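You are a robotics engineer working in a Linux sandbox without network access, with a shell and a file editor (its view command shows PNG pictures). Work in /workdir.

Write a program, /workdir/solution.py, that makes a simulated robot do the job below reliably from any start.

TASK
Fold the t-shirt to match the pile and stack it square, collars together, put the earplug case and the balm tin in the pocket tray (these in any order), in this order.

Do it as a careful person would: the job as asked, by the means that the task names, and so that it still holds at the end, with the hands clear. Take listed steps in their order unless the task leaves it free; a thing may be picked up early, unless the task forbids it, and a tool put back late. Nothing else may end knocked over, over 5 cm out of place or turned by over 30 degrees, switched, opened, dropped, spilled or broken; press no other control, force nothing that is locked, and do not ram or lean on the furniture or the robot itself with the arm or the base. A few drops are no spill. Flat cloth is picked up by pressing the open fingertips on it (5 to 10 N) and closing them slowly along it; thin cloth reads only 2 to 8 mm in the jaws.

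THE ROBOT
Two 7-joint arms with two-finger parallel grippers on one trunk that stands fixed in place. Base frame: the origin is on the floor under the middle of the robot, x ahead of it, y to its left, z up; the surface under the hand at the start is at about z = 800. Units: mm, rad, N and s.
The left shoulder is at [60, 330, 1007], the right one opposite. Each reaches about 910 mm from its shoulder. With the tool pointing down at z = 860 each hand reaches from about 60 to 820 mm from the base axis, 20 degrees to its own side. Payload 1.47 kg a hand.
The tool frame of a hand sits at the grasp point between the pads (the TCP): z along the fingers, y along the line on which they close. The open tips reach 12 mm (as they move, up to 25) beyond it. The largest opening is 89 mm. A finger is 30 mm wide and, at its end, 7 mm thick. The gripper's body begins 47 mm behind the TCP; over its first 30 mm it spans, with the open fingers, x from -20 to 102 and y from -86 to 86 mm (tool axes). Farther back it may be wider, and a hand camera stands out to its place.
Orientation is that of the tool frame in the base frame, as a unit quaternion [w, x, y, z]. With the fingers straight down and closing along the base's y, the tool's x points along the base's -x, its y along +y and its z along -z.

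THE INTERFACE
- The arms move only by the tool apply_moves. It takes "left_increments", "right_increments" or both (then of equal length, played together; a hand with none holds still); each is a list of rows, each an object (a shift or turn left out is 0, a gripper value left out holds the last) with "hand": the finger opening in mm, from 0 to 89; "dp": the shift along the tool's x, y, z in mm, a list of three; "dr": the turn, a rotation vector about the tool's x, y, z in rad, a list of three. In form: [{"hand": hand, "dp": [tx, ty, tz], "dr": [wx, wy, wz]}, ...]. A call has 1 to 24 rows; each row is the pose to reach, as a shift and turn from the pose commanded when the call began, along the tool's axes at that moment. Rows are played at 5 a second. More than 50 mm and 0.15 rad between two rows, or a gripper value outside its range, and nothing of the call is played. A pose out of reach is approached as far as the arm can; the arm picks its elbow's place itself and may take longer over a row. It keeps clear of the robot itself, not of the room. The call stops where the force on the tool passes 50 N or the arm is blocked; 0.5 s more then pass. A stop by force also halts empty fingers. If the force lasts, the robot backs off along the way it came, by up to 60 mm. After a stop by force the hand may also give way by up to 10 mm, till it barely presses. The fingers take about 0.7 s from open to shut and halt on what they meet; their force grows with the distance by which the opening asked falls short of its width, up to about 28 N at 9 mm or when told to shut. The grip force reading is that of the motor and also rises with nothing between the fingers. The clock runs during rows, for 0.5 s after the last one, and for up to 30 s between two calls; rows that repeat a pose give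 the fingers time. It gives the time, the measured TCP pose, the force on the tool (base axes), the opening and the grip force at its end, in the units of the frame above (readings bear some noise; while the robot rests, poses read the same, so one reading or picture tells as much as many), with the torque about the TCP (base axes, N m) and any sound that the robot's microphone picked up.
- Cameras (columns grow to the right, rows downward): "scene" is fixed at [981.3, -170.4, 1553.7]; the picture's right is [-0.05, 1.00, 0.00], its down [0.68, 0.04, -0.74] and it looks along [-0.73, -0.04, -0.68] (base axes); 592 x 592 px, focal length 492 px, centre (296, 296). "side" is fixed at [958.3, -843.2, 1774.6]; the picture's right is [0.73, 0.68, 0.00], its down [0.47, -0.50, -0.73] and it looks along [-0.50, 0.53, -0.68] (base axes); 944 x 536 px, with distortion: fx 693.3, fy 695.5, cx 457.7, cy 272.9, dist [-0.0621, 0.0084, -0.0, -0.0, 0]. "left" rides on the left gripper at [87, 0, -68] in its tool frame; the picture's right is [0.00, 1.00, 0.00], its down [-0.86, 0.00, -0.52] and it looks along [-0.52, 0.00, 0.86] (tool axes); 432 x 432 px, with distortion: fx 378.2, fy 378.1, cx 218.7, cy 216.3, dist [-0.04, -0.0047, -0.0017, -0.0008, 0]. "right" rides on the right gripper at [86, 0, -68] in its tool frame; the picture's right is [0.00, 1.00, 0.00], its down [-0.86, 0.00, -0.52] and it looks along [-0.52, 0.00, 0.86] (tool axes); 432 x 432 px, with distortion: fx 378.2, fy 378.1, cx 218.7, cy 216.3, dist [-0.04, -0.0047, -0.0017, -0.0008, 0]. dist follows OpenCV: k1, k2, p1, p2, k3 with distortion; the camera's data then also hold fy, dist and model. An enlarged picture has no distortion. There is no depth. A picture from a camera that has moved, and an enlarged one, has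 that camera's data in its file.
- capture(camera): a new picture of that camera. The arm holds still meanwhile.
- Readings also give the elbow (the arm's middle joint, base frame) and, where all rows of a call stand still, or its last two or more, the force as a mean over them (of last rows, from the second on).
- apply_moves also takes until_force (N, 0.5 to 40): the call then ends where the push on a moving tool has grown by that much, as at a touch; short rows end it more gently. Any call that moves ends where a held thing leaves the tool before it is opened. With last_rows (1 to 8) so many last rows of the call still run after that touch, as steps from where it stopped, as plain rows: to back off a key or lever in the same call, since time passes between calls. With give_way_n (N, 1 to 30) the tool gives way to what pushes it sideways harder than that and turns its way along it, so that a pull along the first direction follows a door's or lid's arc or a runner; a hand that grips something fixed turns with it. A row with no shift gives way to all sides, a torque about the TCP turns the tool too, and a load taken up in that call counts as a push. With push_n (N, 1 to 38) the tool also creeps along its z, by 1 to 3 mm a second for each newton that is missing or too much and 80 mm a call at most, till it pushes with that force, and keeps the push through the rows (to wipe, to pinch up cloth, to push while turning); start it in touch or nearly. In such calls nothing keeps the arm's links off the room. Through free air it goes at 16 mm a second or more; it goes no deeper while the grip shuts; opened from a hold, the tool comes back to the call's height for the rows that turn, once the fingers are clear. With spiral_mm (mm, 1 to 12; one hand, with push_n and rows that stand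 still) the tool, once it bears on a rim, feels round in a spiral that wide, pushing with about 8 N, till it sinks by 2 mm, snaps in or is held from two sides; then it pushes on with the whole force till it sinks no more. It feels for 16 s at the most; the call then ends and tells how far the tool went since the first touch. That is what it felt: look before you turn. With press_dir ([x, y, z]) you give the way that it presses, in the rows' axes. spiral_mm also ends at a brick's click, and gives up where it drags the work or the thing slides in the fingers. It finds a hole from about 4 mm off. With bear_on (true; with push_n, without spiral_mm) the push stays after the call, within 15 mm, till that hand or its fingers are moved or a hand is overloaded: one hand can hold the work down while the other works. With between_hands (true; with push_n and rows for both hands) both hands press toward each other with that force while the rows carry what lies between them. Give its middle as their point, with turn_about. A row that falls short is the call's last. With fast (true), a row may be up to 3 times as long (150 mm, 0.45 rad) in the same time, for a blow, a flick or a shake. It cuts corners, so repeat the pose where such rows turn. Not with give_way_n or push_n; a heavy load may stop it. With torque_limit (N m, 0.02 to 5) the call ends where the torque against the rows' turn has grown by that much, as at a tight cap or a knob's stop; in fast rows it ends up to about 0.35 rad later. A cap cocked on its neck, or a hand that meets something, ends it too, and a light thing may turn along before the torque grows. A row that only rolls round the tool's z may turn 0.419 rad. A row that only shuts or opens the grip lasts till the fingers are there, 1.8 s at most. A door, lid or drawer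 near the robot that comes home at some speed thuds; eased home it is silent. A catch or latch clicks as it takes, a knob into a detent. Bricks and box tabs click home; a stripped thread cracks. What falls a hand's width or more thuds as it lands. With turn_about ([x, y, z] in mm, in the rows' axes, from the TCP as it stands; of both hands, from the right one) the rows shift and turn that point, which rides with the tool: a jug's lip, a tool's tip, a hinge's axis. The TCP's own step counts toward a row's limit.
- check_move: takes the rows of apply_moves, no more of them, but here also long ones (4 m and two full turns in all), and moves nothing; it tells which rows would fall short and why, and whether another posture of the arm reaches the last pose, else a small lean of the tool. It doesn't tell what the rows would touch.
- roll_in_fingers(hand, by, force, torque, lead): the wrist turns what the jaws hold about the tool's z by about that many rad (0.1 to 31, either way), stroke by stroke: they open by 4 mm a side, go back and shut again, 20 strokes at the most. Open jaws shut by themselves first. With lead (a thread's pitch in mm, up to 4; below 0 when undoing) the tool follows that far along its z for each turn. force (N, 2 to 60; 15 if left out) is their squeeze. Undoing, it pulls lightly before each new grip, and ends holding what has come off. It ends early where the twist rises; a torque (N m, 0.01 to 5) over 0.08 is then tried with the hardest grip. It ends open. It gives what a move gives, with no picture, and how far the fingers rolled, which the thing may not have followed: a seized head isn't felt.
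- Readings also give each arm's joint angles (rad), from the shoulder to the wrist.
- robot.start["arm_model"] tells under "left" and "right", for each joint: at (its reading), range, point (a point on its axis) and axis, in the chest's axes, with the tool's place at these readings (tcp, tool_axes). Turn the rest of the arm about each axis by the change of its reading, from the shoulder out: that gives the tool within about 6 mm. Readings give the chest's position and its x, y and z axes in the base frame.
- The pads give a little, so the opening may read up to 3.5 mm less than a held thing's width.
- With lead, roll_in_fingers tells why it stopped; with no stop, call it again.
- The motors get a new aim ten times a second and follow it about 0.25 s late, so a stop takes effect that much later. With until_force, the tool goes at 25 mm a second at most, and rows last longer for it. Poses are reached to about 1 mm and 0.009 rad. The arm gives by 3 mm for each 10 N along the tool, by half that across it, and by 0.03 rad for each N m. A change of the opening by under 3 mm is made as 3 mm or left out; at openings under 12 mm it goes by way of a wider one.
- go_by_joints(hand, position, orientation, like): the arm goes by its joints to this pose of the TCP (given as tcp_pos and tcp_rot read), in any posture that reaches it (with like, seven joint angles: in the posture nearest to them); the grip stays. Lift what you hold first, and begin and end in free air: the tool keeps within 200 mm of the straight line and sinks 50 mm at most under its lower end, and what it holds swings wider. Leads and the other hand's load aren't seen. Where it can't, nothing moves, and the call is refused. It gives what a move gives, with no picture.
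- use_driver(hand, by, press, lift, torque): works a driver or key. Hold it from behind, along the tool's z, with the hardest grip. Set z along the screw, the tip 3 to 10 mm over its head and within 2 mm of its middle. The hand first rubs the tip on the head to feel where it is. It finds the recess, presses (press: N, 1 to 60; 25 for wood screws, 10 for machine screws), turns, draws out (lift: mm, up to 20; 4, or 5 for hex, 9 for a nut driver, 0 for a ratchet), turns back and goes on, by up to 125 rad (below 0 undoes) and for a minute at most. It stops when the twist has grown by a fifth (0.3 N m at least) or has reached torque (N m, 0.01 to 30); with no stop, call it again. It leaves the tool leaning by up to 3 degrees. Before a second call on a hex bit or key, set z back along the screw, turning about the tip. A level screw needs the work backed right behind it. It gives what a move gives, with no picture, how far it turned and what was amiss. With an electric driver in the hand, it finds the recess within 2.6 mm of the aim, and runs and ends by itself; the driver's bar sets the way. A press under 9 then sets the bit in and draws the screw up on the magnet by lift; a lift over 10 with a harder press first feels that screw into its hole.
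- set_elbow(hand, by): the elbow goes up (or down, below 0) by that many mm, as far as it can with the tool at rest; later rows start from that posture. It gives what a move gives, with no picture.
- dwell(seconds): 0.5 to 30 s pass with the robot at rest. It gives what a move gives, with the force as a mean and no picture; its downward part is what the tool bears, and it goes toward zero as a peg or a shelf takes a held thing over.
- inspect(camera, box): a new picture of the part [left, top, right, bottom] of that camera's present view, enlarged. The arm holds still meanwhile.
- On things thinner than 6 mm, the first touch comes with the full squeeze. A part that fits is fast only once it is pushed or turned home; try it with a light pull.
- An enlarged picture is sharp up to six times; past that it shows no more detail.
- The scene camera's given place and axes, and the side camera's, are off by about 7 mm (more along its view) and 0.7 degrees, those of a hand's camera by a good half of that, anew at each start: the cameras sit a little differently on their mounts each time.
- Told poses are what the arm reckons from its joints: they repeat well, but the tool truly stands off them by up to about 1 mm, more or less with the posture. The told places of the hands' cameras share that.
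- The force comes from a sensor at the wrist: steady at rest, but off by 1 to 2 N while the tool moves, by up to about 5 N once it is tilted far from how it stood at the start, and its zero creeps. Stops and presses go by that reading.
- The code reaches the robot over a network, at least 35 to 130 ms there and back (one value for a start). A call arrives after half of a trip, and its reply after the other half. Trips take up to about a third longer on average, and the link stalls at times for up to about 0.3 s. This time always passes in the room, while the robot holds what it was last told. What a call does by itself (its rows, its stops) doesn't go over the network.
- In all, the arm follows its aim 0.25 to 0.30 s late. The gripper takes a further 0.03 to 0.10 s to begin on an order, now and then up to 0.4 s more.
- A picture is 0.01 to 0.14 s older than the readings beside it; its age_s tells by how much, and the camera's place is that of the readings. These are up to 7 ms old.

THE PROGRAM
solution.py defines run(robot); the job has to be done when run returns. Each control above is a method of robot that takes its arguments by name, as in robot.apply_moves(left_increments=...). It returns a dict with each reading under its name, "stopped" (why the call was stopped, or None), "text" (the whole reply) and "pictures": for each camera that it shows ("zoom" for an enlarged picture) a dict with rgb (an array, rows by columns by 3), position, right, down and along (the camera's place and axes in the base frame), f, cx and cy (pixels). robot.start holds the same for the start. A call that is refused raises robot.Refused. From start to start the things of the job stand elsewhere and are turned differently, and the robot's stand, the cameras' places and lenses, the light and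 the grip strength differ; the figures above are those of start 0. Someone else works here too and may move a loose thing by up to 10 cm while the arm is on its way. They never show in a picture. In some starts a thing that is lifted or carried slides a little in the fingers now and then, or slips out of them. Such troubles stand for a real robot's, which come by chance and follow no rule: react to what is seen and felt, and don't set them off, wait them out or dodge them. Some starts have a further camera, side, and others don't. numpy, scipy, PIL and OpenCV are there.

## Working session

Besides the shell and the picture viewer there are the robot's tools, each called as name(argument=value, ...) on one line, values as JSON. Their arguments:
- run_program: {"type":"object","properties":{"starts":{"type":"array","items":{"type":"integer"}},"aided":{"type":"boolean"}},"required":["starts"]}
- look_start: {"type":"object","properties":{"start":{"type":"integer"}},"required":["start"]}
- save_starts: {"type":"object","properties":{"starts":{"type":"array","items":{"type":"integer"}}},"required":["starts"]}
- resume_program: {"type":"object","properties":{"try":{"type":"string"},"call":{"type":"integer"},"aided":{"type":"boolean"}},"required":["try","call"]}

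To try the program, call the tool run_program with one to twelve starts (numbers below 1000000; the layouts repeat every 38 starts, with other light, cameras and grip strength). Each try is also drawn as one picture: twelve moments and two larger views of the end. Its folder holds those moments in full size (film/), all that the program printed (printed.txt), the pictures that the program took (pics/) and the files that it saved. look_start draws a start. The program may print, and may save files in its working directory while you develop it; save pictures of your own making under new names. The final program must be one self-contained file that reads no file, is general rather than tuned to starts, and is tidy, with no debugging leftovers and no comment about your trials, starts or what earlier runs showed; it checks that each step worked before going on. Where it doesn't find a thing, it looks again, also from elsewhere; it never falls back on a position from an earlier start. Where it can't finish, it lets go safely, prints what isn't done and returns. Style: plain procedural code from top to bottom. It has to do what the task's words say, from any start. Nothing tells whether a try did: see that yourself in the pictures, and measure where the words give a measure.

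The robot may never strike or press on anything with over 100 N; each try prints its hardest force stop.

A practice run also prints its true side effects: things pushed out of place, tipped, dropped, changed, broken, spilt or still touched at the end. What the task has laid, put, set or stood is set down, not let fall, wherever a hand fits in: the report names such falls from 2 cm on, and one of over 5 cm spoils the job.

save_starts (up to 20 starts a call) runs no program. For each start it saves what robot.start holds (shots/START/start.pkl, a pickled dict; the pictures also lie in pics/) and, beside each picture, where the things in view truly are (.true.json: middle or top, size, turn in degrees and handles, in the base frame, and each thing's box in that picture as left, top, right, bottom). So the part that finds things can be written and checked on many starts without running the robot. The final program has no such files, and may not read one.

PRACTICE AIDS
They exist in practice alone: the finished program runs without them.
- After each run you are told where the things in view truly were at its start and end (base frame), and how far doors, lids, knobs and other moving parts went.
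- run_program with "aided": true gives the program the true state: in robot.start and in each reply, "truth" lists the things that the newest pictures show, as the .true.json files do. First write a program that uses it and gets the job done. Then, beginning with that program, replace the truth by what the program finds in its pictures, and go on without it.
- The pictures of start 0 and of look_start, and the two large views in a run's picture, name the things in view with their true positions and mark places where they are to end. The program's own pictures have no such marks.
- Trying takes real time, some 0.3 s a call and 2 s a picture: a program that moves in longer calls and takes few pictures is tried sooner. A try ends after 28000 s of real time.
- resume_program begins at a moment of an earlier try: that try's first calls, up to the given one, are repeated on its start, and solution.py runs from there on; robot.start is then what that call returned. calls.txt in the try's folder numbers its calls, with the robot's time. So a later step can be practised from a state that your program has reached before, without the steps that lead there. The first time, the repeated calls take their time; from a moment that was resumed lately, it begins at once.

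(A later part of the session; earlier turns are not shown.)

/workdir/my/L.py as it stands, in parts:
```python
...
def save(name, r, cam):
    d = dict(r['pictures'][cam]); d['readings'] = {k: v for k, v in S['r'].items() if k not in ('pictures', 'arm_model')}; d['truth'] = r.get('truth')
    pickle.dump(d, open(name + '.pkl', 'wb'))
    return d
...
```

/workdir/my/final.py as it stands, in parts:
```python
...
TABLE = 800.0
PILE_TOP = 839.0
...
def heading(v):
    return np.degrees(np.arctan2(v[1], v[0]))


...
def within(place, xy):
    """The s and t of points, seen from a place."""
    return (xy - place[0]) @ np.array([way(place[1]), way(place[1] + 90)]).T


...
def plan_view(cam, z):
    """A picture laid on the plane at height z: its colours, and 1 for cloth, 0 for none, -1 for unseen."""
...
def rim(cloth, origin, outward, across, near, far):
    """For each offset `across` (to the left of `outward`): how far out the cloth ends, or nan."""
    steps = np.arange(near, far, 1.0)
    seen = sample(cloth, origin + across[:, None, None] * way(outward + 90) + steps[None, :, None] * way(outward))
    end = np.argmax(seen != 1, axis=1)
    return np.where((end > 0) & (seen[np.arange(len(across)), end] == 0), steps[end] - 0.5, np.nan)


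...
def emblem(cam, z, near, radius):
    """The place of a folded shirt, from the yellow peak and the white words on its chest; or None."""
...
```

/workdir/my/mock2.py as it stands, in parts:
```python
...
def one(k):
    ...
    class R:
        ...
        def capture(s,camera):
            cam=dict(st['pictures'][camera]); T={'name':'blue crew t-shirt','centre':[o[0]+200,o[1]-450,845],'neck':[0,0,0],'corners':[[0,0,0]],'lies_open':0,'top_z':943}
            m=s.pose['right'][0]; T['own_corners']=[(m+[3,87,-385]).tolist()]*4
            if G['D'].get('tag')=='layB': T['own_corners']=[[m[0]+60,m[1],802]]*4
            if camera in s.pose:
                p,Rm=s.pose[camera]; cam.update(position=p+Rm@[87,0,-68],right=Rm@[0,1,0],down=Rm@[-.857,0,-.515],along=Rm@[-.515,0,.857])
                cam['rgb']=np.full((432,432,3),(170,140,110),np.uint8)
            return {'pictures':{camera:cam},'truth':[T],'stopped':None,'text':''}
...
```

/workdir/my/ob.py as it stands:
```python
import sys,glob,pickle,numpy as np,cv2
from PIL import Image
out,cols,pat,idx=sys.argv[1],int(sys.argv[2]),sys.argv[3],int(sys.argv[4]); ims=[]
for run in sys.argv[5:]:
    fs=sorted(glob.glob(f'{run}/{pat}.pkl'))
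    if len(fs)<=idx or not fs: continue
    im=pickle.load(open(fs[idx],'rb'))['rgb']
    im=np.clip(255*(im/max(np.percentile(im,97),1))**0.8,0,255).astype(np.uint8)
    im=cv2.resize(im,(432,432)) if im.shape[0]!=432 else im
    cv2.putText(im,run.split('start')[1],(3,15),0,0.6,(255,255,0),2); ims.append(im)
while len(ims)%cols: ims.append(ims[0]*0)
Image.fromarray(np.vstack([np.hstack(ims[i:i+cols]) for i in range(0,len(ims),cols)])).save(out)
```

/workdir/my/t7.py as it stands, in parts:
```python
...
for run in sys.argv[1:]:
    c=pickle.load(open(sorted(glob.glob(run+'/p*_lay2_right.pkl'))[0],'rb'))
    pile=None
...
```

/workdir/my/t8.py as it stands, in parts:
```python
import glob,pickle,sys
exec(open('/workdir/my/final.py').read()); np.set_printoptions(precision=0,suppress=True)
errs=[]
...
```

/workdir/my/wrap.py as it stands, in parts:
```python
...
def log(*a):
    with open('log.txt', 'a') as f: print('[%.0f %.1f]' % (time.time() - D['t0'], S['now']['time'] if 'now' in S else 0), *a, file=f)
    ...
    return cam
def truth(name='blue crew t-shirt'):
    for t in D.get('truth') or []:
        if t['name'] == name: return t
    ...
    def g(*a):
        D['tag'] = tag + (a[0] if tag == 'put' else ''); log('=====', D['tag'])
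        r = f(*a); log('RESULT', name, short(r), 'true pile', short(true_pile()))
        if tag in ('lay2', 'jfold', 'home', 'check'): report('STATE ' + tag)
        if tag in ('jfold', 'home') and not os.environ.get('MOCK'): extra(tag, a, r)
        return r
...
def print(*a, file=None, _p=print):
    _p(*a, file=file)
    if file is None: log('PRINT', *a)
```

View /tmp/a.png

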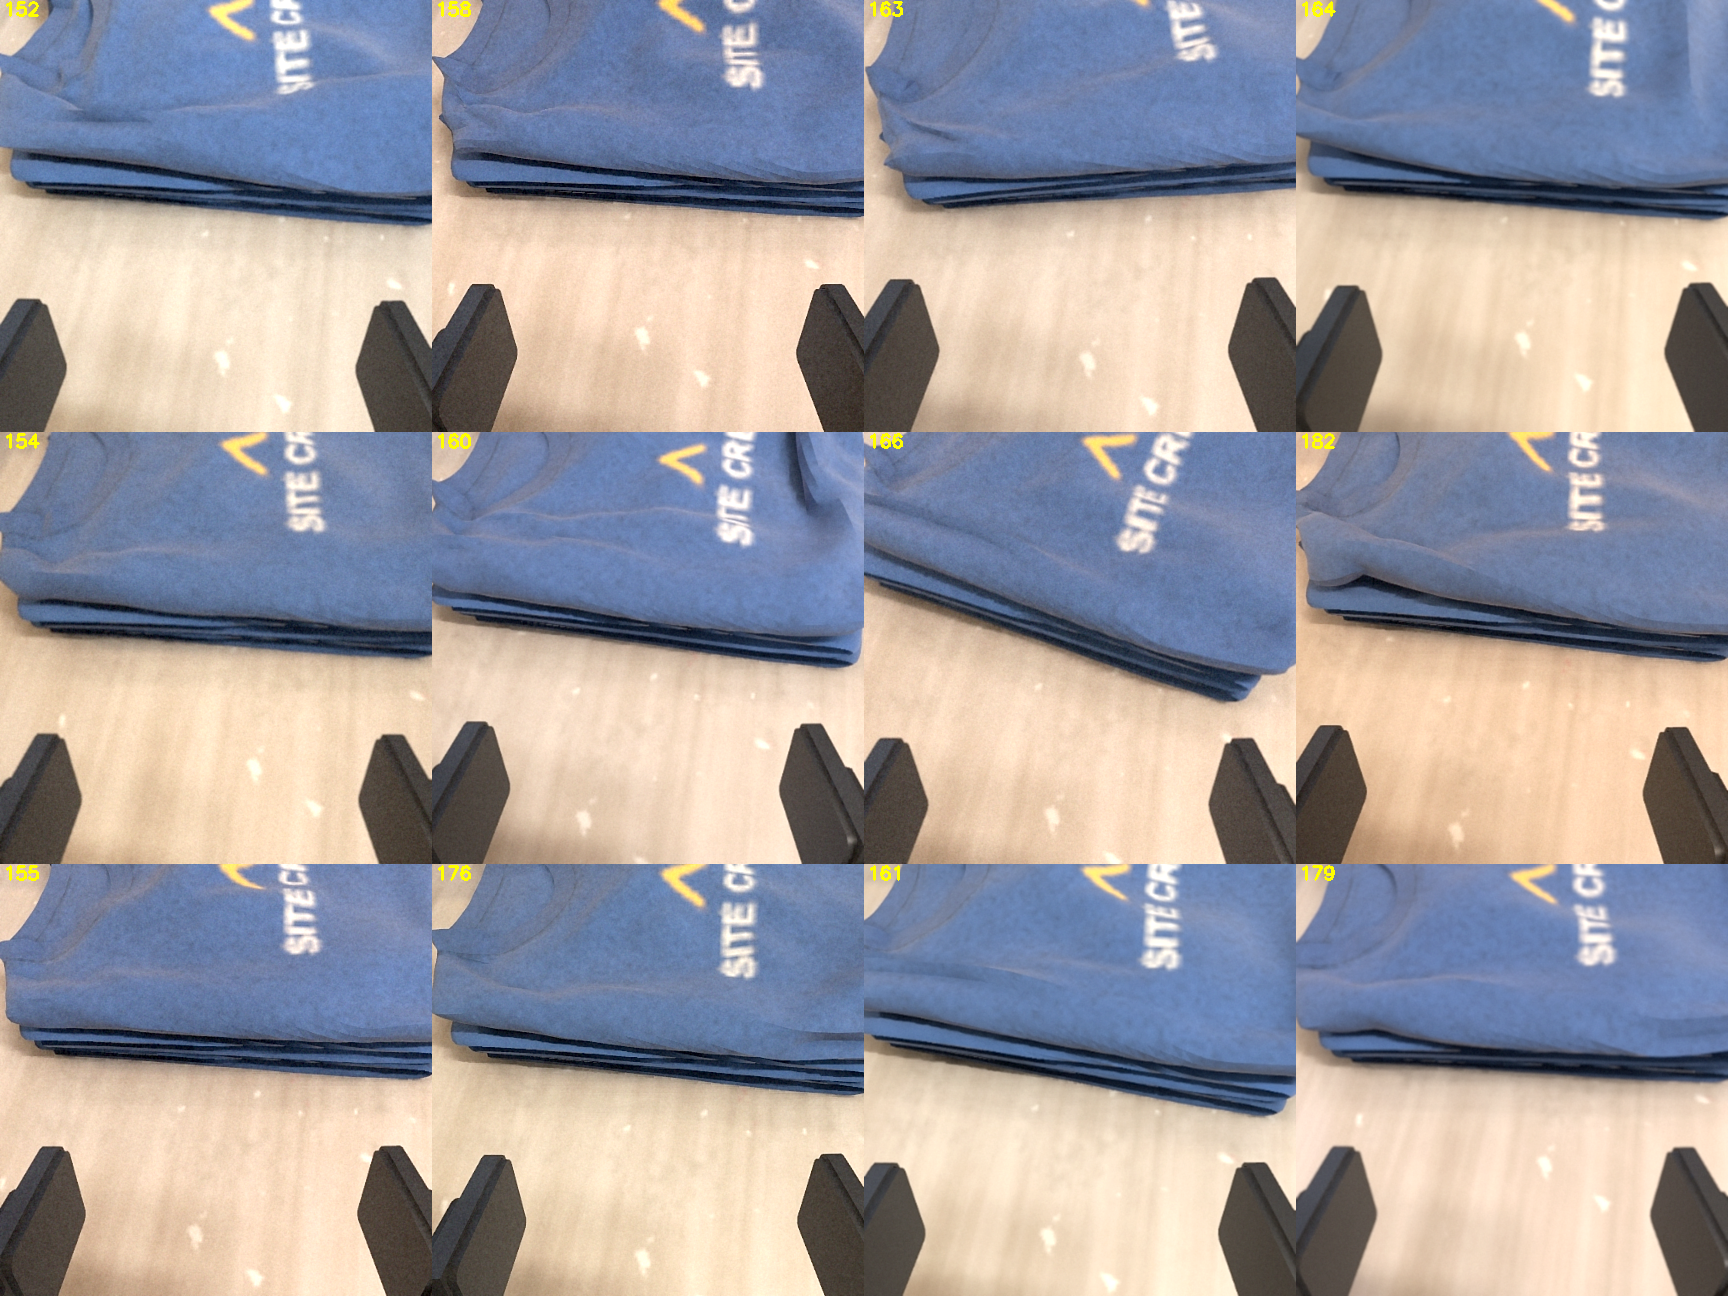

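```bash
cd /workdir; W=400 RES=1.6 python3 my/pk.py /tmp/a.png 3 'p*_lay2_right' 843 $(for k in 152 158 163 164 154 160 166 182 155 176 161 179; do echo runs/021_start$k; done); ls runs/021_start160; ls runs/021_start160/film
```

```text
calls.txt
film
film.png
log.txt
p01_survey_left.pkl
p02_survey_left.pkl
p03_survey_left.pkl
p04_survey_left.pkl
p05_survey_right.pkl
p06_survey_right.pkl
p07_survey_right.pkl
p08_survey_right.pkl
p09_fetch_right.pkl
p10_heap_right.pkl
p11_place_left.pkl
p12_air_left.pkl
p13_air_left.pkl
p14_layB_right.pkl
p15_flat_right.pkl
p16_lay2_right.pkl
p17_jfold_right.pkl
p18_home_right.pkl
p19_home_right.pkl
p20_home_right.pkl
p21_low_right.pkl
p22_check_right.pkl
p23_puttin_left.pkl
p24_puttin_left.pkl
p25_puttin_left.pkl
p26_putcase_left.pkl
p27_putcase_left.pkl
p28_putcase_left.pkl
pics
printed.txt
solution.py
00_0s.png
01_23s.png
02_47s.png
03_64s.png
04_81s.png
05_101s.png
06_128s.png
07_154s.png
08_183s.png
09_217s.png
10_270s.png
11_317s.png
```

View /tmp/a.png

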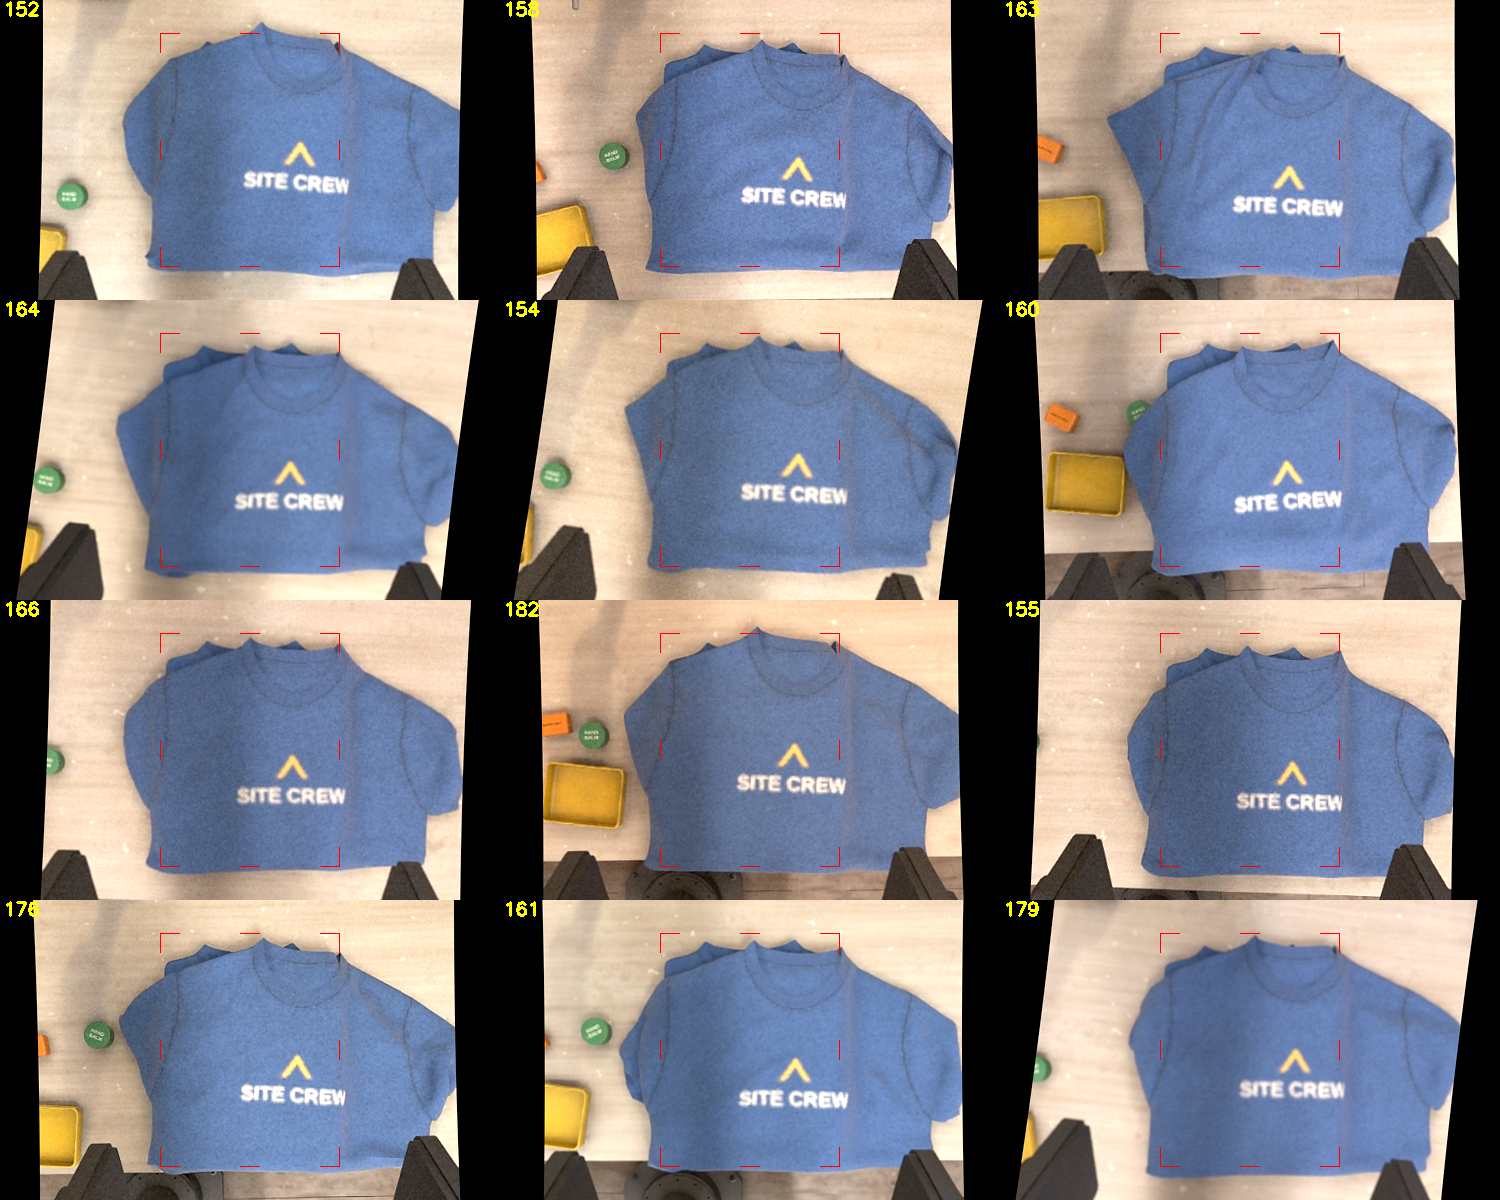

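```bash
cd /workdir; python3 my/ob.py /tmp/a.png 4 'p*_flat_right' 0 $(for k in 152 158 163 164 154 160 166 182 155 176 161 179; do echo runs/021_start$k; done)
```

```text
(no output)
```

View /tmp/a.png

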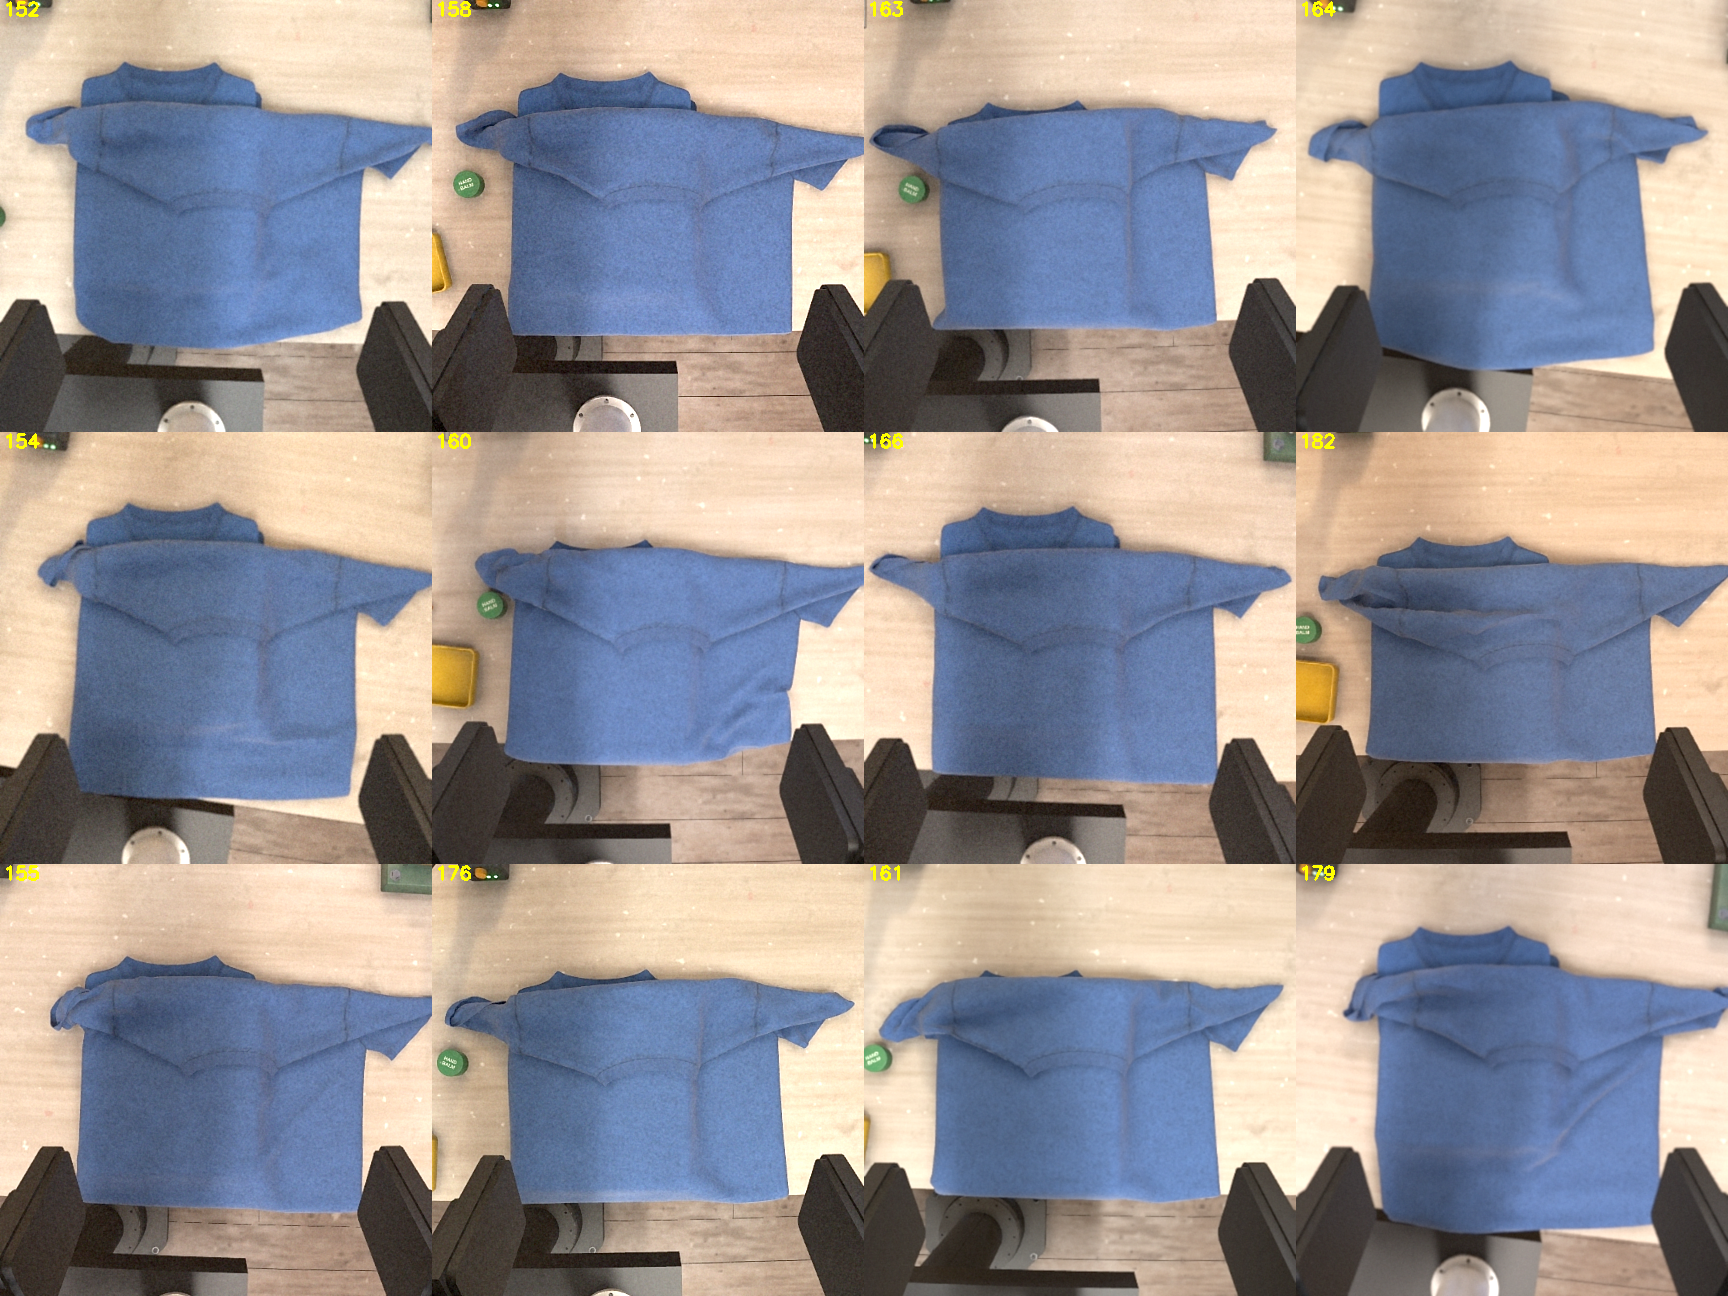

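```bash
cd /workdir; cat > my/t9.py <<'EOF'
import sys,glob,pickle,numpy as np
for run in sys.argv[1:]:
    last={}; out=[]
    fs=sorted(glob.glob(run+'/p*.pkl'))
    for f in fs:
        for t in pickle.load(open(f,'rb'))['truth'] or []:
            if t['name'] in ('balm tin','earplug case','pocket tray') and 'centre' in t:
                c=np.array(t['centre']); n=t['name']
                if n in last and np.linalg.norm(c-last[n])>4: out.append('%s %s %s'%(f.split('/')[-1][:-4],n.split()[-1],(c-last[n]).round().astype(int).tolist()))
                last[n]=c
    tags=[f.split('/')[-1].split('_')[1] for f in fs]
    print(run.split('start')[1],' '.join('%s%d'%(t,tags.count(t)) for t in dict.fromkeys(tags) if tags.count(t)>1),'|',' ; '.join(out))
EOF
python3 my/t9.py runs/021_start*; sed -n '/===== fetch/,/===== heap/p' runs/021_start154/log.txt | cut -c1-200
```

```text
152 survey8 air2 home3 puttin3 putcase3 | p25_puttin_left tin [-102, 47, 4] ; p28_putcase_left case [-102, -4, 4]
154 survey8 fetch2 air2 home3 puttin3 putcase3 | p26_puttin_left tin [-106, 63, 4] ; p29_putcase_left case [-140, 15, 4]
155 survey8 air2 home3 puttin5 putcase3 | p24_puttin_left tin [-76, 50, 0] ; p26_puttin_left tin [-81, 11, 4] ; p29_putcase_left case [-154, 34, 4]
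158 survey8 air2 home3 puttin3 putcase3 | p25_puttin_left tin [-133, 77, 4] ; p28_putcase_left case [-116, -13, 4]
160 survey8 air2 home3 puttin3 putcase3 | p25_puttin_left tin [-119, 67, 4] ; p28_putcase_left case [-109, -11, 4]
161 survey8 air2 home3 puttin3 putcase3 | p25_puttin_left tin [-140, 53, 4] ; p28_putcase_left case [-114, 3, 4]
163 survey8 air2 home3 puttin3 putcase3 | p25_puttin_left tin [-152, 81, 4] ; p28_putcase_left case [-133, 2, 4]
164 survey8 air2 home3 puttin3 putcase3 | p25_puttin_left tin [-128, 42, 4] ; p28_putcase_left case [-99, 6, 4]
166 survey8 air2 home3 puttin3 putcase3 | p25_puttin_left tin [-125, 62, 4] ; p28_putcase_left case [-121, -3, 4]
176 survey8 air2 home3 puttin3 putcase3 | p25_puttin_left tin [-167, 71, 4] ; p28_putcase_left case [-144, 15, 4]
179 survey8 air2 home2 puttin3 putcase5 | p24_puttin_left tin [-137, 23, 4] ; p27_putcase_left case [-41, -34, 0] ; p29_putcase_left case [-104, 29, 4]
182 survey8 air2 home3 puttin3 putcase3 | p25_puttin_left tin [-101, -11, 4] ; p28_putcase_left case [-114, -18, 4]
[81 44.7] ===== fetch
[86 48.8]     l[ 330.  480. 1150.] F[-0. -0. -1.] g88.8 r[ 394. -732.  853.] F[0. 0. 0.] g88.8 
[117 50.4]     l[ 330.  481. 1150.] F[-0. -1. -1.] g88.8 r[ 395. -733.  847.] F[-10.  11.  32.] g89.2 
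[142 51.6]     l[ 330.  480. 1150.] F[-1. -1. -1.] g88.8 r[ 399. -713.  848.] F[-1.  3.  6.] g90.0 stopped in row 3 (right hand): the force on the tool passed its limit at 50 N (the readings are from 
[161 52.8]     l[ 331.  480. 1150.] F[-0. -1. -0.] g88.8 r[ 399. -712.  966.] F[0. 0. 0.] g88.8 
[164 55.1]     l[ 331.  480. 1150.] F[-0. -1. -1.] g88.8 r[ 395. -671. 1165.] F[ 0. -0.  0.] g88.8 
[169 58.1]     l[ 330.  480. 1150.] F[-0. -1. -0.] g88.8 r[ 397. -717.  852.] F[-1.  1.  3.] g88.8 
[182 59.8]     l[ 330.  480. 1150.] F[-0. -1. -1.] g88.8 r[ 398. -717.  847.] F[-8.  9. 27.] g89.2 
[254 63.4]     l[ 330.  480. 1150.] F[-0. -1. -1.] g88.8 r[ 432. -388.  846.] F[  0. -13.  28.] g90.0 
[289 65.5]     l[ 331.  480. 1150.] F[-0. -1. -1.] g88.8 r[ 426. -381.  949.] F[0. 0. 0.] g88.8 
[293 67.7]     l[ 331.  480. 1150.] F[-0. -1. -1.] g88.8 r[ 421. -342. 1167.] F[ 0. -0.  0.] g88.8 
[295 67.7] RESULT fetch ([ 495. -364.] 8.1) true pile ([ 493. -362.] 8.0)
[295 67.7] ===== heap
```

```bash
cd /workdir; ls runs | sed 's/_start.*//' | uniq -c | tail -9 | tr '\n' ' '; cat > my/t10.py <<'EOF'
import sys,glob,pickle,re
exec(open('/workdir/my/final.py').read())
np.set_printoptions(precision=0,suppress=True,linewidth=200)
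rows=[]
for run in sorted(sum([glob.glob(f'/workdir/runs/{b}_start*') for b in sys.argv[1:]],[])):
    fs=sorted(glob.glob(run+'/p*_flat_right.pkl')) or sorted(glob.glob(run+'/p*_spread_right.pkl')); gs=sorted(glob.glob(run+'/p*_lay2_right.pkl'))
    if not fs or not gs: continue
    c=pickle.load(open(fs[-1],'rb')); d=pickle.load(open(gs[-1],'rb'))
    L=open(run+'/log.txt').read(); L=L[L.index('===== lay2'):]
    m=[x for x in re.findall(r'l\[([^\]]*)\] F\[[^\]]*\] g([\d.]+) r\[([^\]]*)\] F\[[^\]]*\] g([\d.]+)',L) if float(x[1])<12 and float(x[3])<12][0]
    l,r=[np.array(x.split(),float) for x in (m[0],m[2])]
    line=((l+r)[:2]/2,heading((l-r)[:2])-90)
    b=plan_view(c,TABLE+3)[1]; p=plan_view(c,PILE_TOP+3)[1]
    sh=np.nanmedian(rim(b,line[0],line[1],np.linspace(-150,-80,8),100,330))
    ss=np.arange(-60,200,2.0); rr=rim(b,line[0],line[1]-90,ss,150,340)
    base=np.nanmedian(rr[(ss>-30)&(ss<30)]); out=~(rr<base+14); out[ss<0]=False
    arm=ss[np.argmax(out)]
    T=[t for t in c['truth'] if t['name']=='blue crew t-shirt'][0]; neck=within(line,np.array(T['neck'][:2]))
    e=emblem(d,PILE_TOP+4,np.array([t for t in d['truth'] if t['name']=='blue crew t-shirt'][0]['centre'][:2]),220)
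    v=plan_view(d,PILE_TOP+2)[1]; sp=np.nanmedian(rim(v,e[0],e[1]+180,np.linspace(-120,20,15),100,260))
    T2=[t for t in d['truth'] if t['name']=='blue crew t-shirt'][0]; hem=[within(e,np.array(x[:2]))[0] for x in T2['own_corners'][:2]]
    rows.append((sh,arm,neck[0],2*sh-neck[0],sp,np.mean(hem)))
    print(run.split('/')[-1],np.array(rows[-1]),np.array(hem))
R=np.array(rows); R=R[np.isfinite(R).all(1)]; print(R.mean(0),R.std(0))
np.set_printoptions(precision=2)
for cols in ([0],[1],[0,1],[3],[0,2],[0,1,2]):
    A=np.c_[R[:,cols],np.ones(len(R))]; x=np.linalg.lstsq(A,R[:,4],rcond=None)[0]; print(cols,x,(A@x-R[:,4]).std())
EOF
python3 my/t10.py 019 020 021
```

```text
      3 013      10 014      10 015      12 016      12 017      12 018      12 019      12 020      12 021 021_start152 [189. 102.  31. 347. 212.  48.] [43. 53.]
021_start154 [188.  88.  41. 334. 190.  51.] [71. 30.]
021_start155 [189.  86.  58. 320. 184.  72.] [77. 67.]
021_start158 [188.  84.  47. 328. 184.  75.] [70. 79.]
021_start160 [191.  98.  42. 340. 172.  63.] [119.   7.]
021_start161 [189.  86.  47. 331. 184.  84.] [71. 96.]
021_start163 [189.  74.  52. 326. 178.  91.] [95. 87.]
021_start164 [192.  90.  40. 345. 180.  89.] [109.  69.]
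021_start166 [190.  98.  34. 345. 186.  70.] [72. 69.]
021_start176 [189.  86.  39. 339. 190.  43.] [50. 35.]
021_start179 [188.  94.  49. 327. 204.  49.] [62. 36.]
021_start182 [190. 106.  38. 341. 208.   8.] [13.  3.]
[189.  91.  43. 336. 189.  62.] [ 1.  9.  7.  8. 12. 23.]
[0] [ -3.12 780.28] 11.076364120147177
[1] [  0.81 115.6 ] 9.61948214999614
[0, 1] [ -4.65   0.99 978.37] 7.467469057881501
[3] [ 0.36 70.09] 11.461293581044147
[0, 2] [  -4.27   -0.86 1035.05] 9.19540654602662
[0, 1, 2] [  -4.74    0.87   -0.2  1015.34] 7.385973677259088
```

```bash
cd /workdir; ls runs/020_start76 runs/018_start* | head -60 | tr '\n' ' '; grep -n "def measure_flat" -A32 my/f2.py | head -60; sed -n '/===== spread/,/===== jfold/p' runs/020_start76/log.txt | cut -c1-170 | tail -32
```

```text
runs/018_start103: calls.txt film film.png log.txt p01_survey_left.pkl p02_survey_left.pkl p03_survey_left.pkl p04_survey_left.pkl p05_survey_right.pkl p06_survey_right.pkl p07_survey_right.pkl p08_survey_right.pkl p09_fetch_right.pkl p10_heap_right.pkl p11_place_left.pkl p12_air_left.pkl p13_air_left.pkl p14_layB_right.pkl p15_spread_scene.pkl p16_lay1_right.pkl p17_lay2_right.pkl p18_jfold_scene.pkl p19_jfold_right.pkl p20_jfold_right.pkl p21_home_right.pkl p22_home_right.pkl p23_home_right.pkl p24_puttin_left.pkl p25_puttin_left.pkl p26_puttin_left.pkl p27_putcase_left.pkl p28_putcase_left.pkl p29_putcase_left.pkl pics printed.txt solution.py  runs/018_start76: calls.txt film film.png log.txt p01_survey_left.pkl p02_survey_left.pkl p03_survey_left.pkl p04_survey_left.pkl p05_survey_right.pkl p06_survey_right.pkl p07_survey_right.pkl p08_survey_right.pkl p09_fetch_right.pkl p10_fetch_right.pkl p11_fetch_right.pkl p12_fetch_scene.pkl p13_fetch_left.pkl p14_fetch_right.pkl pics printed.txt solution.py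 200:def measure_flat(pile, chord):
201-    cams = [look_down(on(chord, -130, 0), 640, pile[1])]
202-    t = shirt(); true_pile(); log('neck rel chord', within(chord, np.array(t['neck'][:2])))
203-    e = emblem(cams, PILE_TOP + 3, on(chord, -30, 0), 170)
204-    low, high = plan_view(cams, TABLE + 3)[1], plan_view(cams, PILE_TOP)[1]
205-    R = edge(low, on(chord, -190, 0), pile[1] - 90, (-70, 70), 120, 330)
206-    L = edge(high, on(chord, -190, 0), pile[1] + 90, (-70, 70), 120, 330)
207-    th = (R[1] + L[1]) / 2
208-    middle = (on((R[0], th), within((R[0], th), chord[0])[0], within((R[0], th), L[0])[1] / 2), th)
209-    fold = np.nanmedian(rim(low, middle[0], th, np.linspace(-150, -80, 8), -80, 150))
210-    log('flat R', within(chord, R[0]), '%.1f' % (R[1] + 90 - pile[1]), 'L', within(chord, L[0]), '%.1f' % (L[1] - 90 - pile[1]), 'fold %.0f' % fold,
211-        'emblem', e and (within(middle, e[0]), round(e[1] - pile[1], 1)))
212-    spine = (on(e, SPINE + 3, 0) if e else on(middle, fold - 187, 0), th + 180)
213-    l, r = meet(L, spine), meet(R, spine)
214-    inset = max(33, within(pile, l)[1] - 126)
215-    return l - inset * way(th + 90), r + inset * way(th + 90), th, 238 - inset
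216-
217-
218-def cross_fold(pile, l, r, th, half, P):
219-    stage('lay2')
220-    pinch(left=(l, PILE_TOP + 3, th - 90, 15, 60), right=(r, TABLE + 3, th - 90, 0, 60))
221-    def go(*w):
222-        return {h: [holding(on(pose, s, k * half), z, trail(pose[1] + 180, tilt) @ tool(pose[1] - 90, 15 * (k > 0))) for pose, s, z, half, tilt in w]
223-                for h, k in (('left', 1), ('right', -1))}
224-    here = ((l + r) / 2, th); flat = np.linalg.norm(l - r) / 2; true_place = pile; pile = (on(pile, 0, -60), pile[1])
225-    carry(ease=True, **go((here, 0, 920, flat + 3, 0), (here, 40, 1120, half - 4, 0), (pile, SPINE + 330, 1235, half - 4, 0)))
226-    play(route(3, **go((pile, SPINE + 330, 1235, half + 20, 0))), until_force=2)
227-    taut = np.linalg.norm(S['left'][0] + 18 * S['left'][1][:, 2] - S['right'][0] - 18 * S['right'][1][:, 2]) / 2; log('flat half %.0f meant %.0f taut half %.0f' % (flat, half, taut))
228-    half = taut - 6
229-    t = P['tilt']
230-    carry(**go((pile, SPINE + 372, 1225, half, 0), (pile, SPINE + 350, 1182, half, 0), (pile, SPINE + 200, 1032, half, t / 2), (pile, SPINE + 60, 905, half, t), (pile, SPINE + 2, 852, half, t)))
231-    let_go('left', 'right')
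232-    clear_view(true_place)
[1273 115.6]     l[ 334. -126. 1349.] F[-2. -1.  1.] g4.1 r[ 365. -685. 1350.] F[-1. -0. -2.] g4.3 
[1296 116.8]     l[ 333.  -90. 1350.] F[-2. -0.  0.] g4.1 r[ 367. -719. 1350.] F[-1. -0. -2.] g4.3 
[1366 119.7]     l[ 331.  -42. 1349.] F[-2. -2.  0.] g4.1 r[ 370. -767. 1349.] F[-0.  1. -2.] g4.1 stopped in row 10 (left hand): the force on the tool changed by as much
[1366 119.7] half 357.090271144794 s0 -309.73023893176344
[1368 119.7] ===== lay1
[1454 124.3]     l[586. -34. 894.] F[-2. -2.  1.] g4.3 r[ 625. -750.  896.] F[-1.  1. -1.] g3.5 
[1488 127.0]     l[584.  27. 953.] F[-2.  0.  1.] g45.2 r[ 618. -753.  987.] F[ 0.  0. -0.] g44.4 
[1494 130.8]     l[ 380.  301. 1122.] F[-0. -0. -0.] g88.4 r[ 594. -465. 1249.] F[-0. -0. -1.] g88.7 
[1496 132.4]     l[ 380.  301. 1122.] F[ 0. -0. -0.] g88.4 r[ 438. -401. 1336.] F[-0. -0. -1.] g88.7 
[1503 136.5] truth {'centre': [468.0, -402.0, 810.0], 'own_corners': [[230.0, -184.0, 667.0], [237.0, -647.0, 688.0], [612.0, -738.0, 810.0], [583.0, -61.0, 813.0]], 'nec
[1503 136.5] neck rel chord [-109.   -9.]
[1503 136.5] flat R [-190. -232.] 2.7 L [-190.  230.] -1.1 fold 30 emblem None
[1503 136.5] ===== lay2
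[1503 136.5] pinch right [ 462. -597.] 803.0 yaw -86 pitch 0
[1507 139.1] pinch left [ 437. -204.] 842.0 yaw -86 pitch 15
[1514 144.4]     l[ 437. -199.  888.] F[-0.  0.  0.] g59.7 r[ 463. -595.  846.] F[ 0.  0. -0.] g60.0 
[1531 146.2]     l[ 436. -200.  866.] F[-1. -0.  2.] g59.7 r[ 463. -595.  825.] F[ 0.  0. -0.] g60.0 
[1531 146.2] missing {'right': np.float64(8.0), 'left': np.float64(5.9)}
[1543 147.0]     l[ 436. -200.  866.] F[-1.  0.  5.] g60.0 r[ 464. -595.  824.] F[-1.  1.  3.] g60.0 
[1543 147.0] missing {'right': np.float64(4.9), 'left': np.float64(3.2)}
[1590 149.0]     l[ 437. -199.  869.] F[-1.  1.  6.] g3.5 r[ 464. -596.  827.] F[ 0. -0.  6.] g4.9 
[1685 154.2]     l[ 674. -164. 1252.] F[-0. -0. -0.] g3.2 r[ 696. -568. 1254.] F[-0. -0. -2.] g4.9 
[1718 156.4]     l[ 674. -148. 1252.] F[-1. -1. -0.] g3.2 r[ 697. -584. 1253.] F[-0.  2. -2.] g4.9 stopped in row 8 (right hand): the force on the tool changed by as much
[1718 156.4] flat half 197 meant 205 taut half 215
[1799 160.2]     l[ 341. -169.  870.] F[ 0. -1.  0.] g3.2 r[ 365. -592.  870.] F[ 1.  1. -1.] g4.9 
[1829 162.2]     l[ 322. -153.  959.] F[ 0. -0.  0.] g45.2 r[ 346. -593.  961.] F[-1. -1. -1.] g44.7 
[1835 165.6]     l[ 398.  161. 1082.] F[-0. -0.  0.] g88.7 r[ 601. -412. 1150.] F[ 0.  0. -0.] g44.7 
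[1845 170.2]     l[ 398.  161. 1082.] F[-0.  0.  0.] g88.7 r[ 466. -316. 1318.] F[-0. -0. -1.] g88.7 
[1846 170.2] truth {'centre': [503.0, -383.0, 830.0], 'own_corners': [[631.0, -191.0, 841.0], [609.0, -566.0, 802.0], [544.0, -611.0, 801.0], [563.0, -130.0, 807.0]], 'ne
[1846 170.2] rel pile [array([102., 119.]), array([  61., -254.]), array([  -6., -296.]), array([ 37., 183.]), array([150., -83.])] corners [array([  36., -347.]), array(
[1846 170.2] TOP emblem (array([-19., -66.]), np.float64(-1.7))
[1846 170.2] ===== jfold
```

```bash
cd /workdir; sed -i "s#sorted(glob.glob(run+'/p\*_spread_right.pkl'))#sorted(glob.glob(run+'/p*_lay1_right.pkl'))#; s#    print(run.split('/')\[-1\],np.array(rows\[-1\]),np.array(hem))#    print(run.split('/')[-1][:3],run.split('start')[1],*np.array(rows[-1]).round().astype(int),np.array(hem),end=' | ')#" my/t10.py; python3 my/t10.py 016 017 018 019 020 021 2>&1 | tail -12
```

```text
016 103 210 102 67 353 212 32 [-3. 67.] | 017 81 194 90 59 330 194 73 [77. 69.] | 018 103 200 92 41 360 194 81 [80. 82.] | 018 77 194 92 55 333 184 76 [95. 56.] | 018 78 194 100 47 342 194 39 [52. 26.] | 018 80 194 94 48 339 192 27 [47.  7.] | 018 81 195 84 57 333 198 50 [42. 58.] | 018 82 195 102 43 347 194 49 [50. 48.] | 018 83 194 88 47 341 184 83 [89. 76.] | 018 84 194 88 53 336 194 68 [71. 64.] | 018 85 195 96 47 343 204 67 [56. 78.] | 018 86 194 92 63 325 182 72 [96. 47.] | 018 87 194 86 47 340 192 55 [43. 67.] | 019 103 186 84 44 327 196 69 [68. 70.] | 019 76 186 92 39 333 186 76 [89. 63.] | 019 77 186 80 50 323 176 90 [98. 82.] | 019 78 186 86 44 329 198 13 [10. 17.] | 019 80 187 88 48 326 186 65 [79. 52.] | 019 81 188 86 50 325 192 87 [81. 93.] | 019 82 188 90 40 335 196 70 [74. 65.] | 019 83 186 78 45 326 180 69 [61. 77.] | 019 84 186 80 39 334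 180 107 [128.  86.] | 019 85 186 78 37 335 180 101 [ 96. 105.] | 019 86 186 78 42 330 186 74 [82. 67.] | 019 87 188 90 39 336 186 83 [99. 67.] | 020 103 186 90 40 332 180 83 [83. 82.] | 020 76 194 86 47 342 178 100 [113.  88.] | 020 77 186 78 51 321 178 87 [80. 94.] | 020 78 186 90 41 332 192 32 [30. 34.] | 020 80 188 90 36 339 180 100 [ 98. 103.] | 020 81 186 74 49 322 186 67 [63. 72.] | 020 82 186 78 49 323 178 75 [53. 98.] | 020 83 186 88 48 323 194 79 [96. 62.] | 020 84 184 80 42 327 174 123 [128. 117.] | 020 85 188 82 39 338 184 85 [72. 98.] | 020 86 188 84 38 337 174 80 [111.  50.] | 020 87 188 90 43 333 180 73 [81. 66.] | 021 152 189 102 31 347 212 48 [43. 53.] | 021 154 188 88 41 334 190 51 [71. 30.] | 021 155 189 86 58 320 184 72 [77. 67.] | 021 158 188 84 47 328 184 75 [70. 79.] | 021 160 191 98 42 340 172 63 [119.   7.] | 021 161 189 86 47 331 184 84 [71. 96.] | 021 163 189 74 52 326 178 91 [95. 87.] | 021 164 192 90 40 345 180 89 [109.  69.] | 021 166 190 98 34 345 186 70 [72. 69.] | 021 176 189 86 39 339 190 43 [50. 35.] | 021 179 188 94 49 327 204 49 [62. 36.] | 021 182 190 106 38 341 208 8 [13.  3.] | [190.  88.  46. 334. 188.  69.] [ 5.  7.  7.  9. 10. 23.]
[0] [ 0.86 24.51] 8.686663966003403
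[1] [  0.74 122.33] 7.816923418184617
[0, 1] [ 0.34  0.63 68.24] 7.701155137761189
[3] [ 0.41 52.19] 8.907576285343664
[0, 2] [ 0.99 -0.17  7.88] 8.619180211153076
[0, 1, 2] [ 0.16  0.71  0.16 88.71] 7.64990121635971
```

```bash
cd /workdir; cat > my/t11.py <<'EOF'
import sys,glob,pickle,re
exec(open('/workdir/my/final.py').read())
np.set_printoptions(precision=0,suppress=True,linewidth=200)
for run in sorted(sum([glob.glob(f'/workdir/runs/{b}_start*') for b in sys.argv[1:]],[])):
    fs=sorted(glob.glob(run+'/p*_flat_right.pkl')) or sorted(glob.glob(run+'/p*_lay1_right.pkl'))
    if not fs: continue
    c=pickle.load(open(fs[-1],'rb'))
    L=open(run+'/log.txt').read(); L=L[L.index('===== lay2'):]
    m=[x for x in re.findall(r'l\[([^\]]*)\] F\[[^\]]*\] g([\d.]+) r\[([^\]]*)\] F\[[^\]]*\] g([\d.]+)',L) if float(x[1])<12 and float(x[3])<12][0]
    l,r=[np.array(x.split(),float) for x in (m[0],m[2])]
    line=((l+r)[:2]/2,heading((l-r)[:2])-90)
    T=[t for t in c['truth'] if t['name']=='blue crew t-shirt'][0]
    print(run.split('/')[-1],*[np.r_[within(line,np.array(x[:2])),x[2]-800] for x in T['own_corners'][:2]],'gaps',m[1],m[3],'len',[round(-within(line,np.array(x[:2]))[0]+max(800-x[2],0)) for x in T['own_corners'][:2]])
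EOF
python3 my/t11.py 020 021
```

```text
020_start103 [-207.  239.  -34.] [-160. -222.    1.] gaps 5.3 3.9 len [241, 160]
020_start76 [-206.  228. -133.] [-230. -234. -112.] gaps 3.5 4.9 len [339, 342]
020_start77 [-208.  250. -108.] [-228. -216. -118.] gaps 5.6 4.8 len [316, 346]
020_start78 [-193.  231.  -36.] [-175. -228.    1.] gaps 6.5 4.1 len [229, 175]
020_start80 [-192.  250. -126.] [-191. -212. -154.] gaps 6.0 4.3 len [318, 345]
020_start81 [-201.  249. -110.] [-197. -215. -147.] gaps 4.8 4.8 len [311, 344]
020_start82 [-192.  241. -133.] [-188. -216. -166.] gaps 3.9 5.3 len [325, 354]
020_start83 [-215.  232. -103.] [-225. -228. -105.] gaps 5.1 4.8 len [318, 330]
020_start84 [-170.  220. -141.] [-195. -215. -156.] gaps 3.9 5.3 len [311, 351]
020_start85 [-184.  245. -120.] [-209. -199. -140.] gaps 6.0 7.2 len [304, 349]
020_start86 [-199.  232. -114.] [-261. -225.  -82.] gaps 5.5 4.8 len [313, 343]
020_start87 [-202.  226. -126.] [-185. -227. -144.] gaps 5.1 4.3 len [328, 329]
021_start152 [-116.  140.   14.] [ -69. -154.    2.] gaps 6.4 6.4 len [116, 69]
021_start154 [-173.  239.    2.] [-149. -216.   11.] gaps 5.6 5.6 len [173, 149]
021_start155 [-204.  233. -118.] [-210. -227. -123.] gaps 5.3 5.6 len [322, 333]
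021_start158 [-203.  240. -115.] [-195. -221. -146.] gaps 4.1 4.9 len [318, 341]
021_start160 [-196.  219. -127.] [-135. -197. -175.] gaps 3.2 4.3 len [323, 310]
021_start161 [-183.  230. -129.] [-197. -219. -148.] gaps 6.0 4.4 len [312, 345]
021_start163 [-164.  248. -129.] [-193. -202. -155.] gaps 4.8 4.3 len [293, 348]
021_start164 [-194.  217.  -88.] [-182. -217.    2.] gaps 4.3 4.3 len [282, 182]
021_start166 [-213.  236. -115.] [-232. -228. -109.] gaps 4.3 4.8 len [328, 341]
021_start176 [-190.  248. -108.] [-215. -214. -133.] gaps 4.0 4.8 len [298, 348]
021_start179 [-208.  212.  -60.] [-165. -236.    1.] gaps 3.9 5.5 len [268, 165]
021_start182 [-159.  231. -134.] [-147. -215. -163.] gaps 3.2 4.4 len [293, 310]
```

```bash
cd /workdir; python3 - <<'EOF'
from PIL import Image
import glob,pickle,numpy as np
ims=[Image.open(f).convert('RGB') for f in sorted(glob.glob('runs/021_start160/film/*.png'))[6:9]]
print([i.size for i in ims])
a=Image.fromarray(pickle.load(open('runs/021_start160/p15_flat_right.pkl','rb'))['rgb']).resize((700,700))
W=sum(i.size[0] for i in ims)+700; o=Image.new('RGB',(W,700)); x=0
for i in ims+[a]: o.paste(i,(x,0)); x+=i.size[0]
o.thumbnail((1900,700)); o.save('/tmp/a.png')
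EOF
```

```text
[(640, 400), (640, 400), (640, 400)]
```

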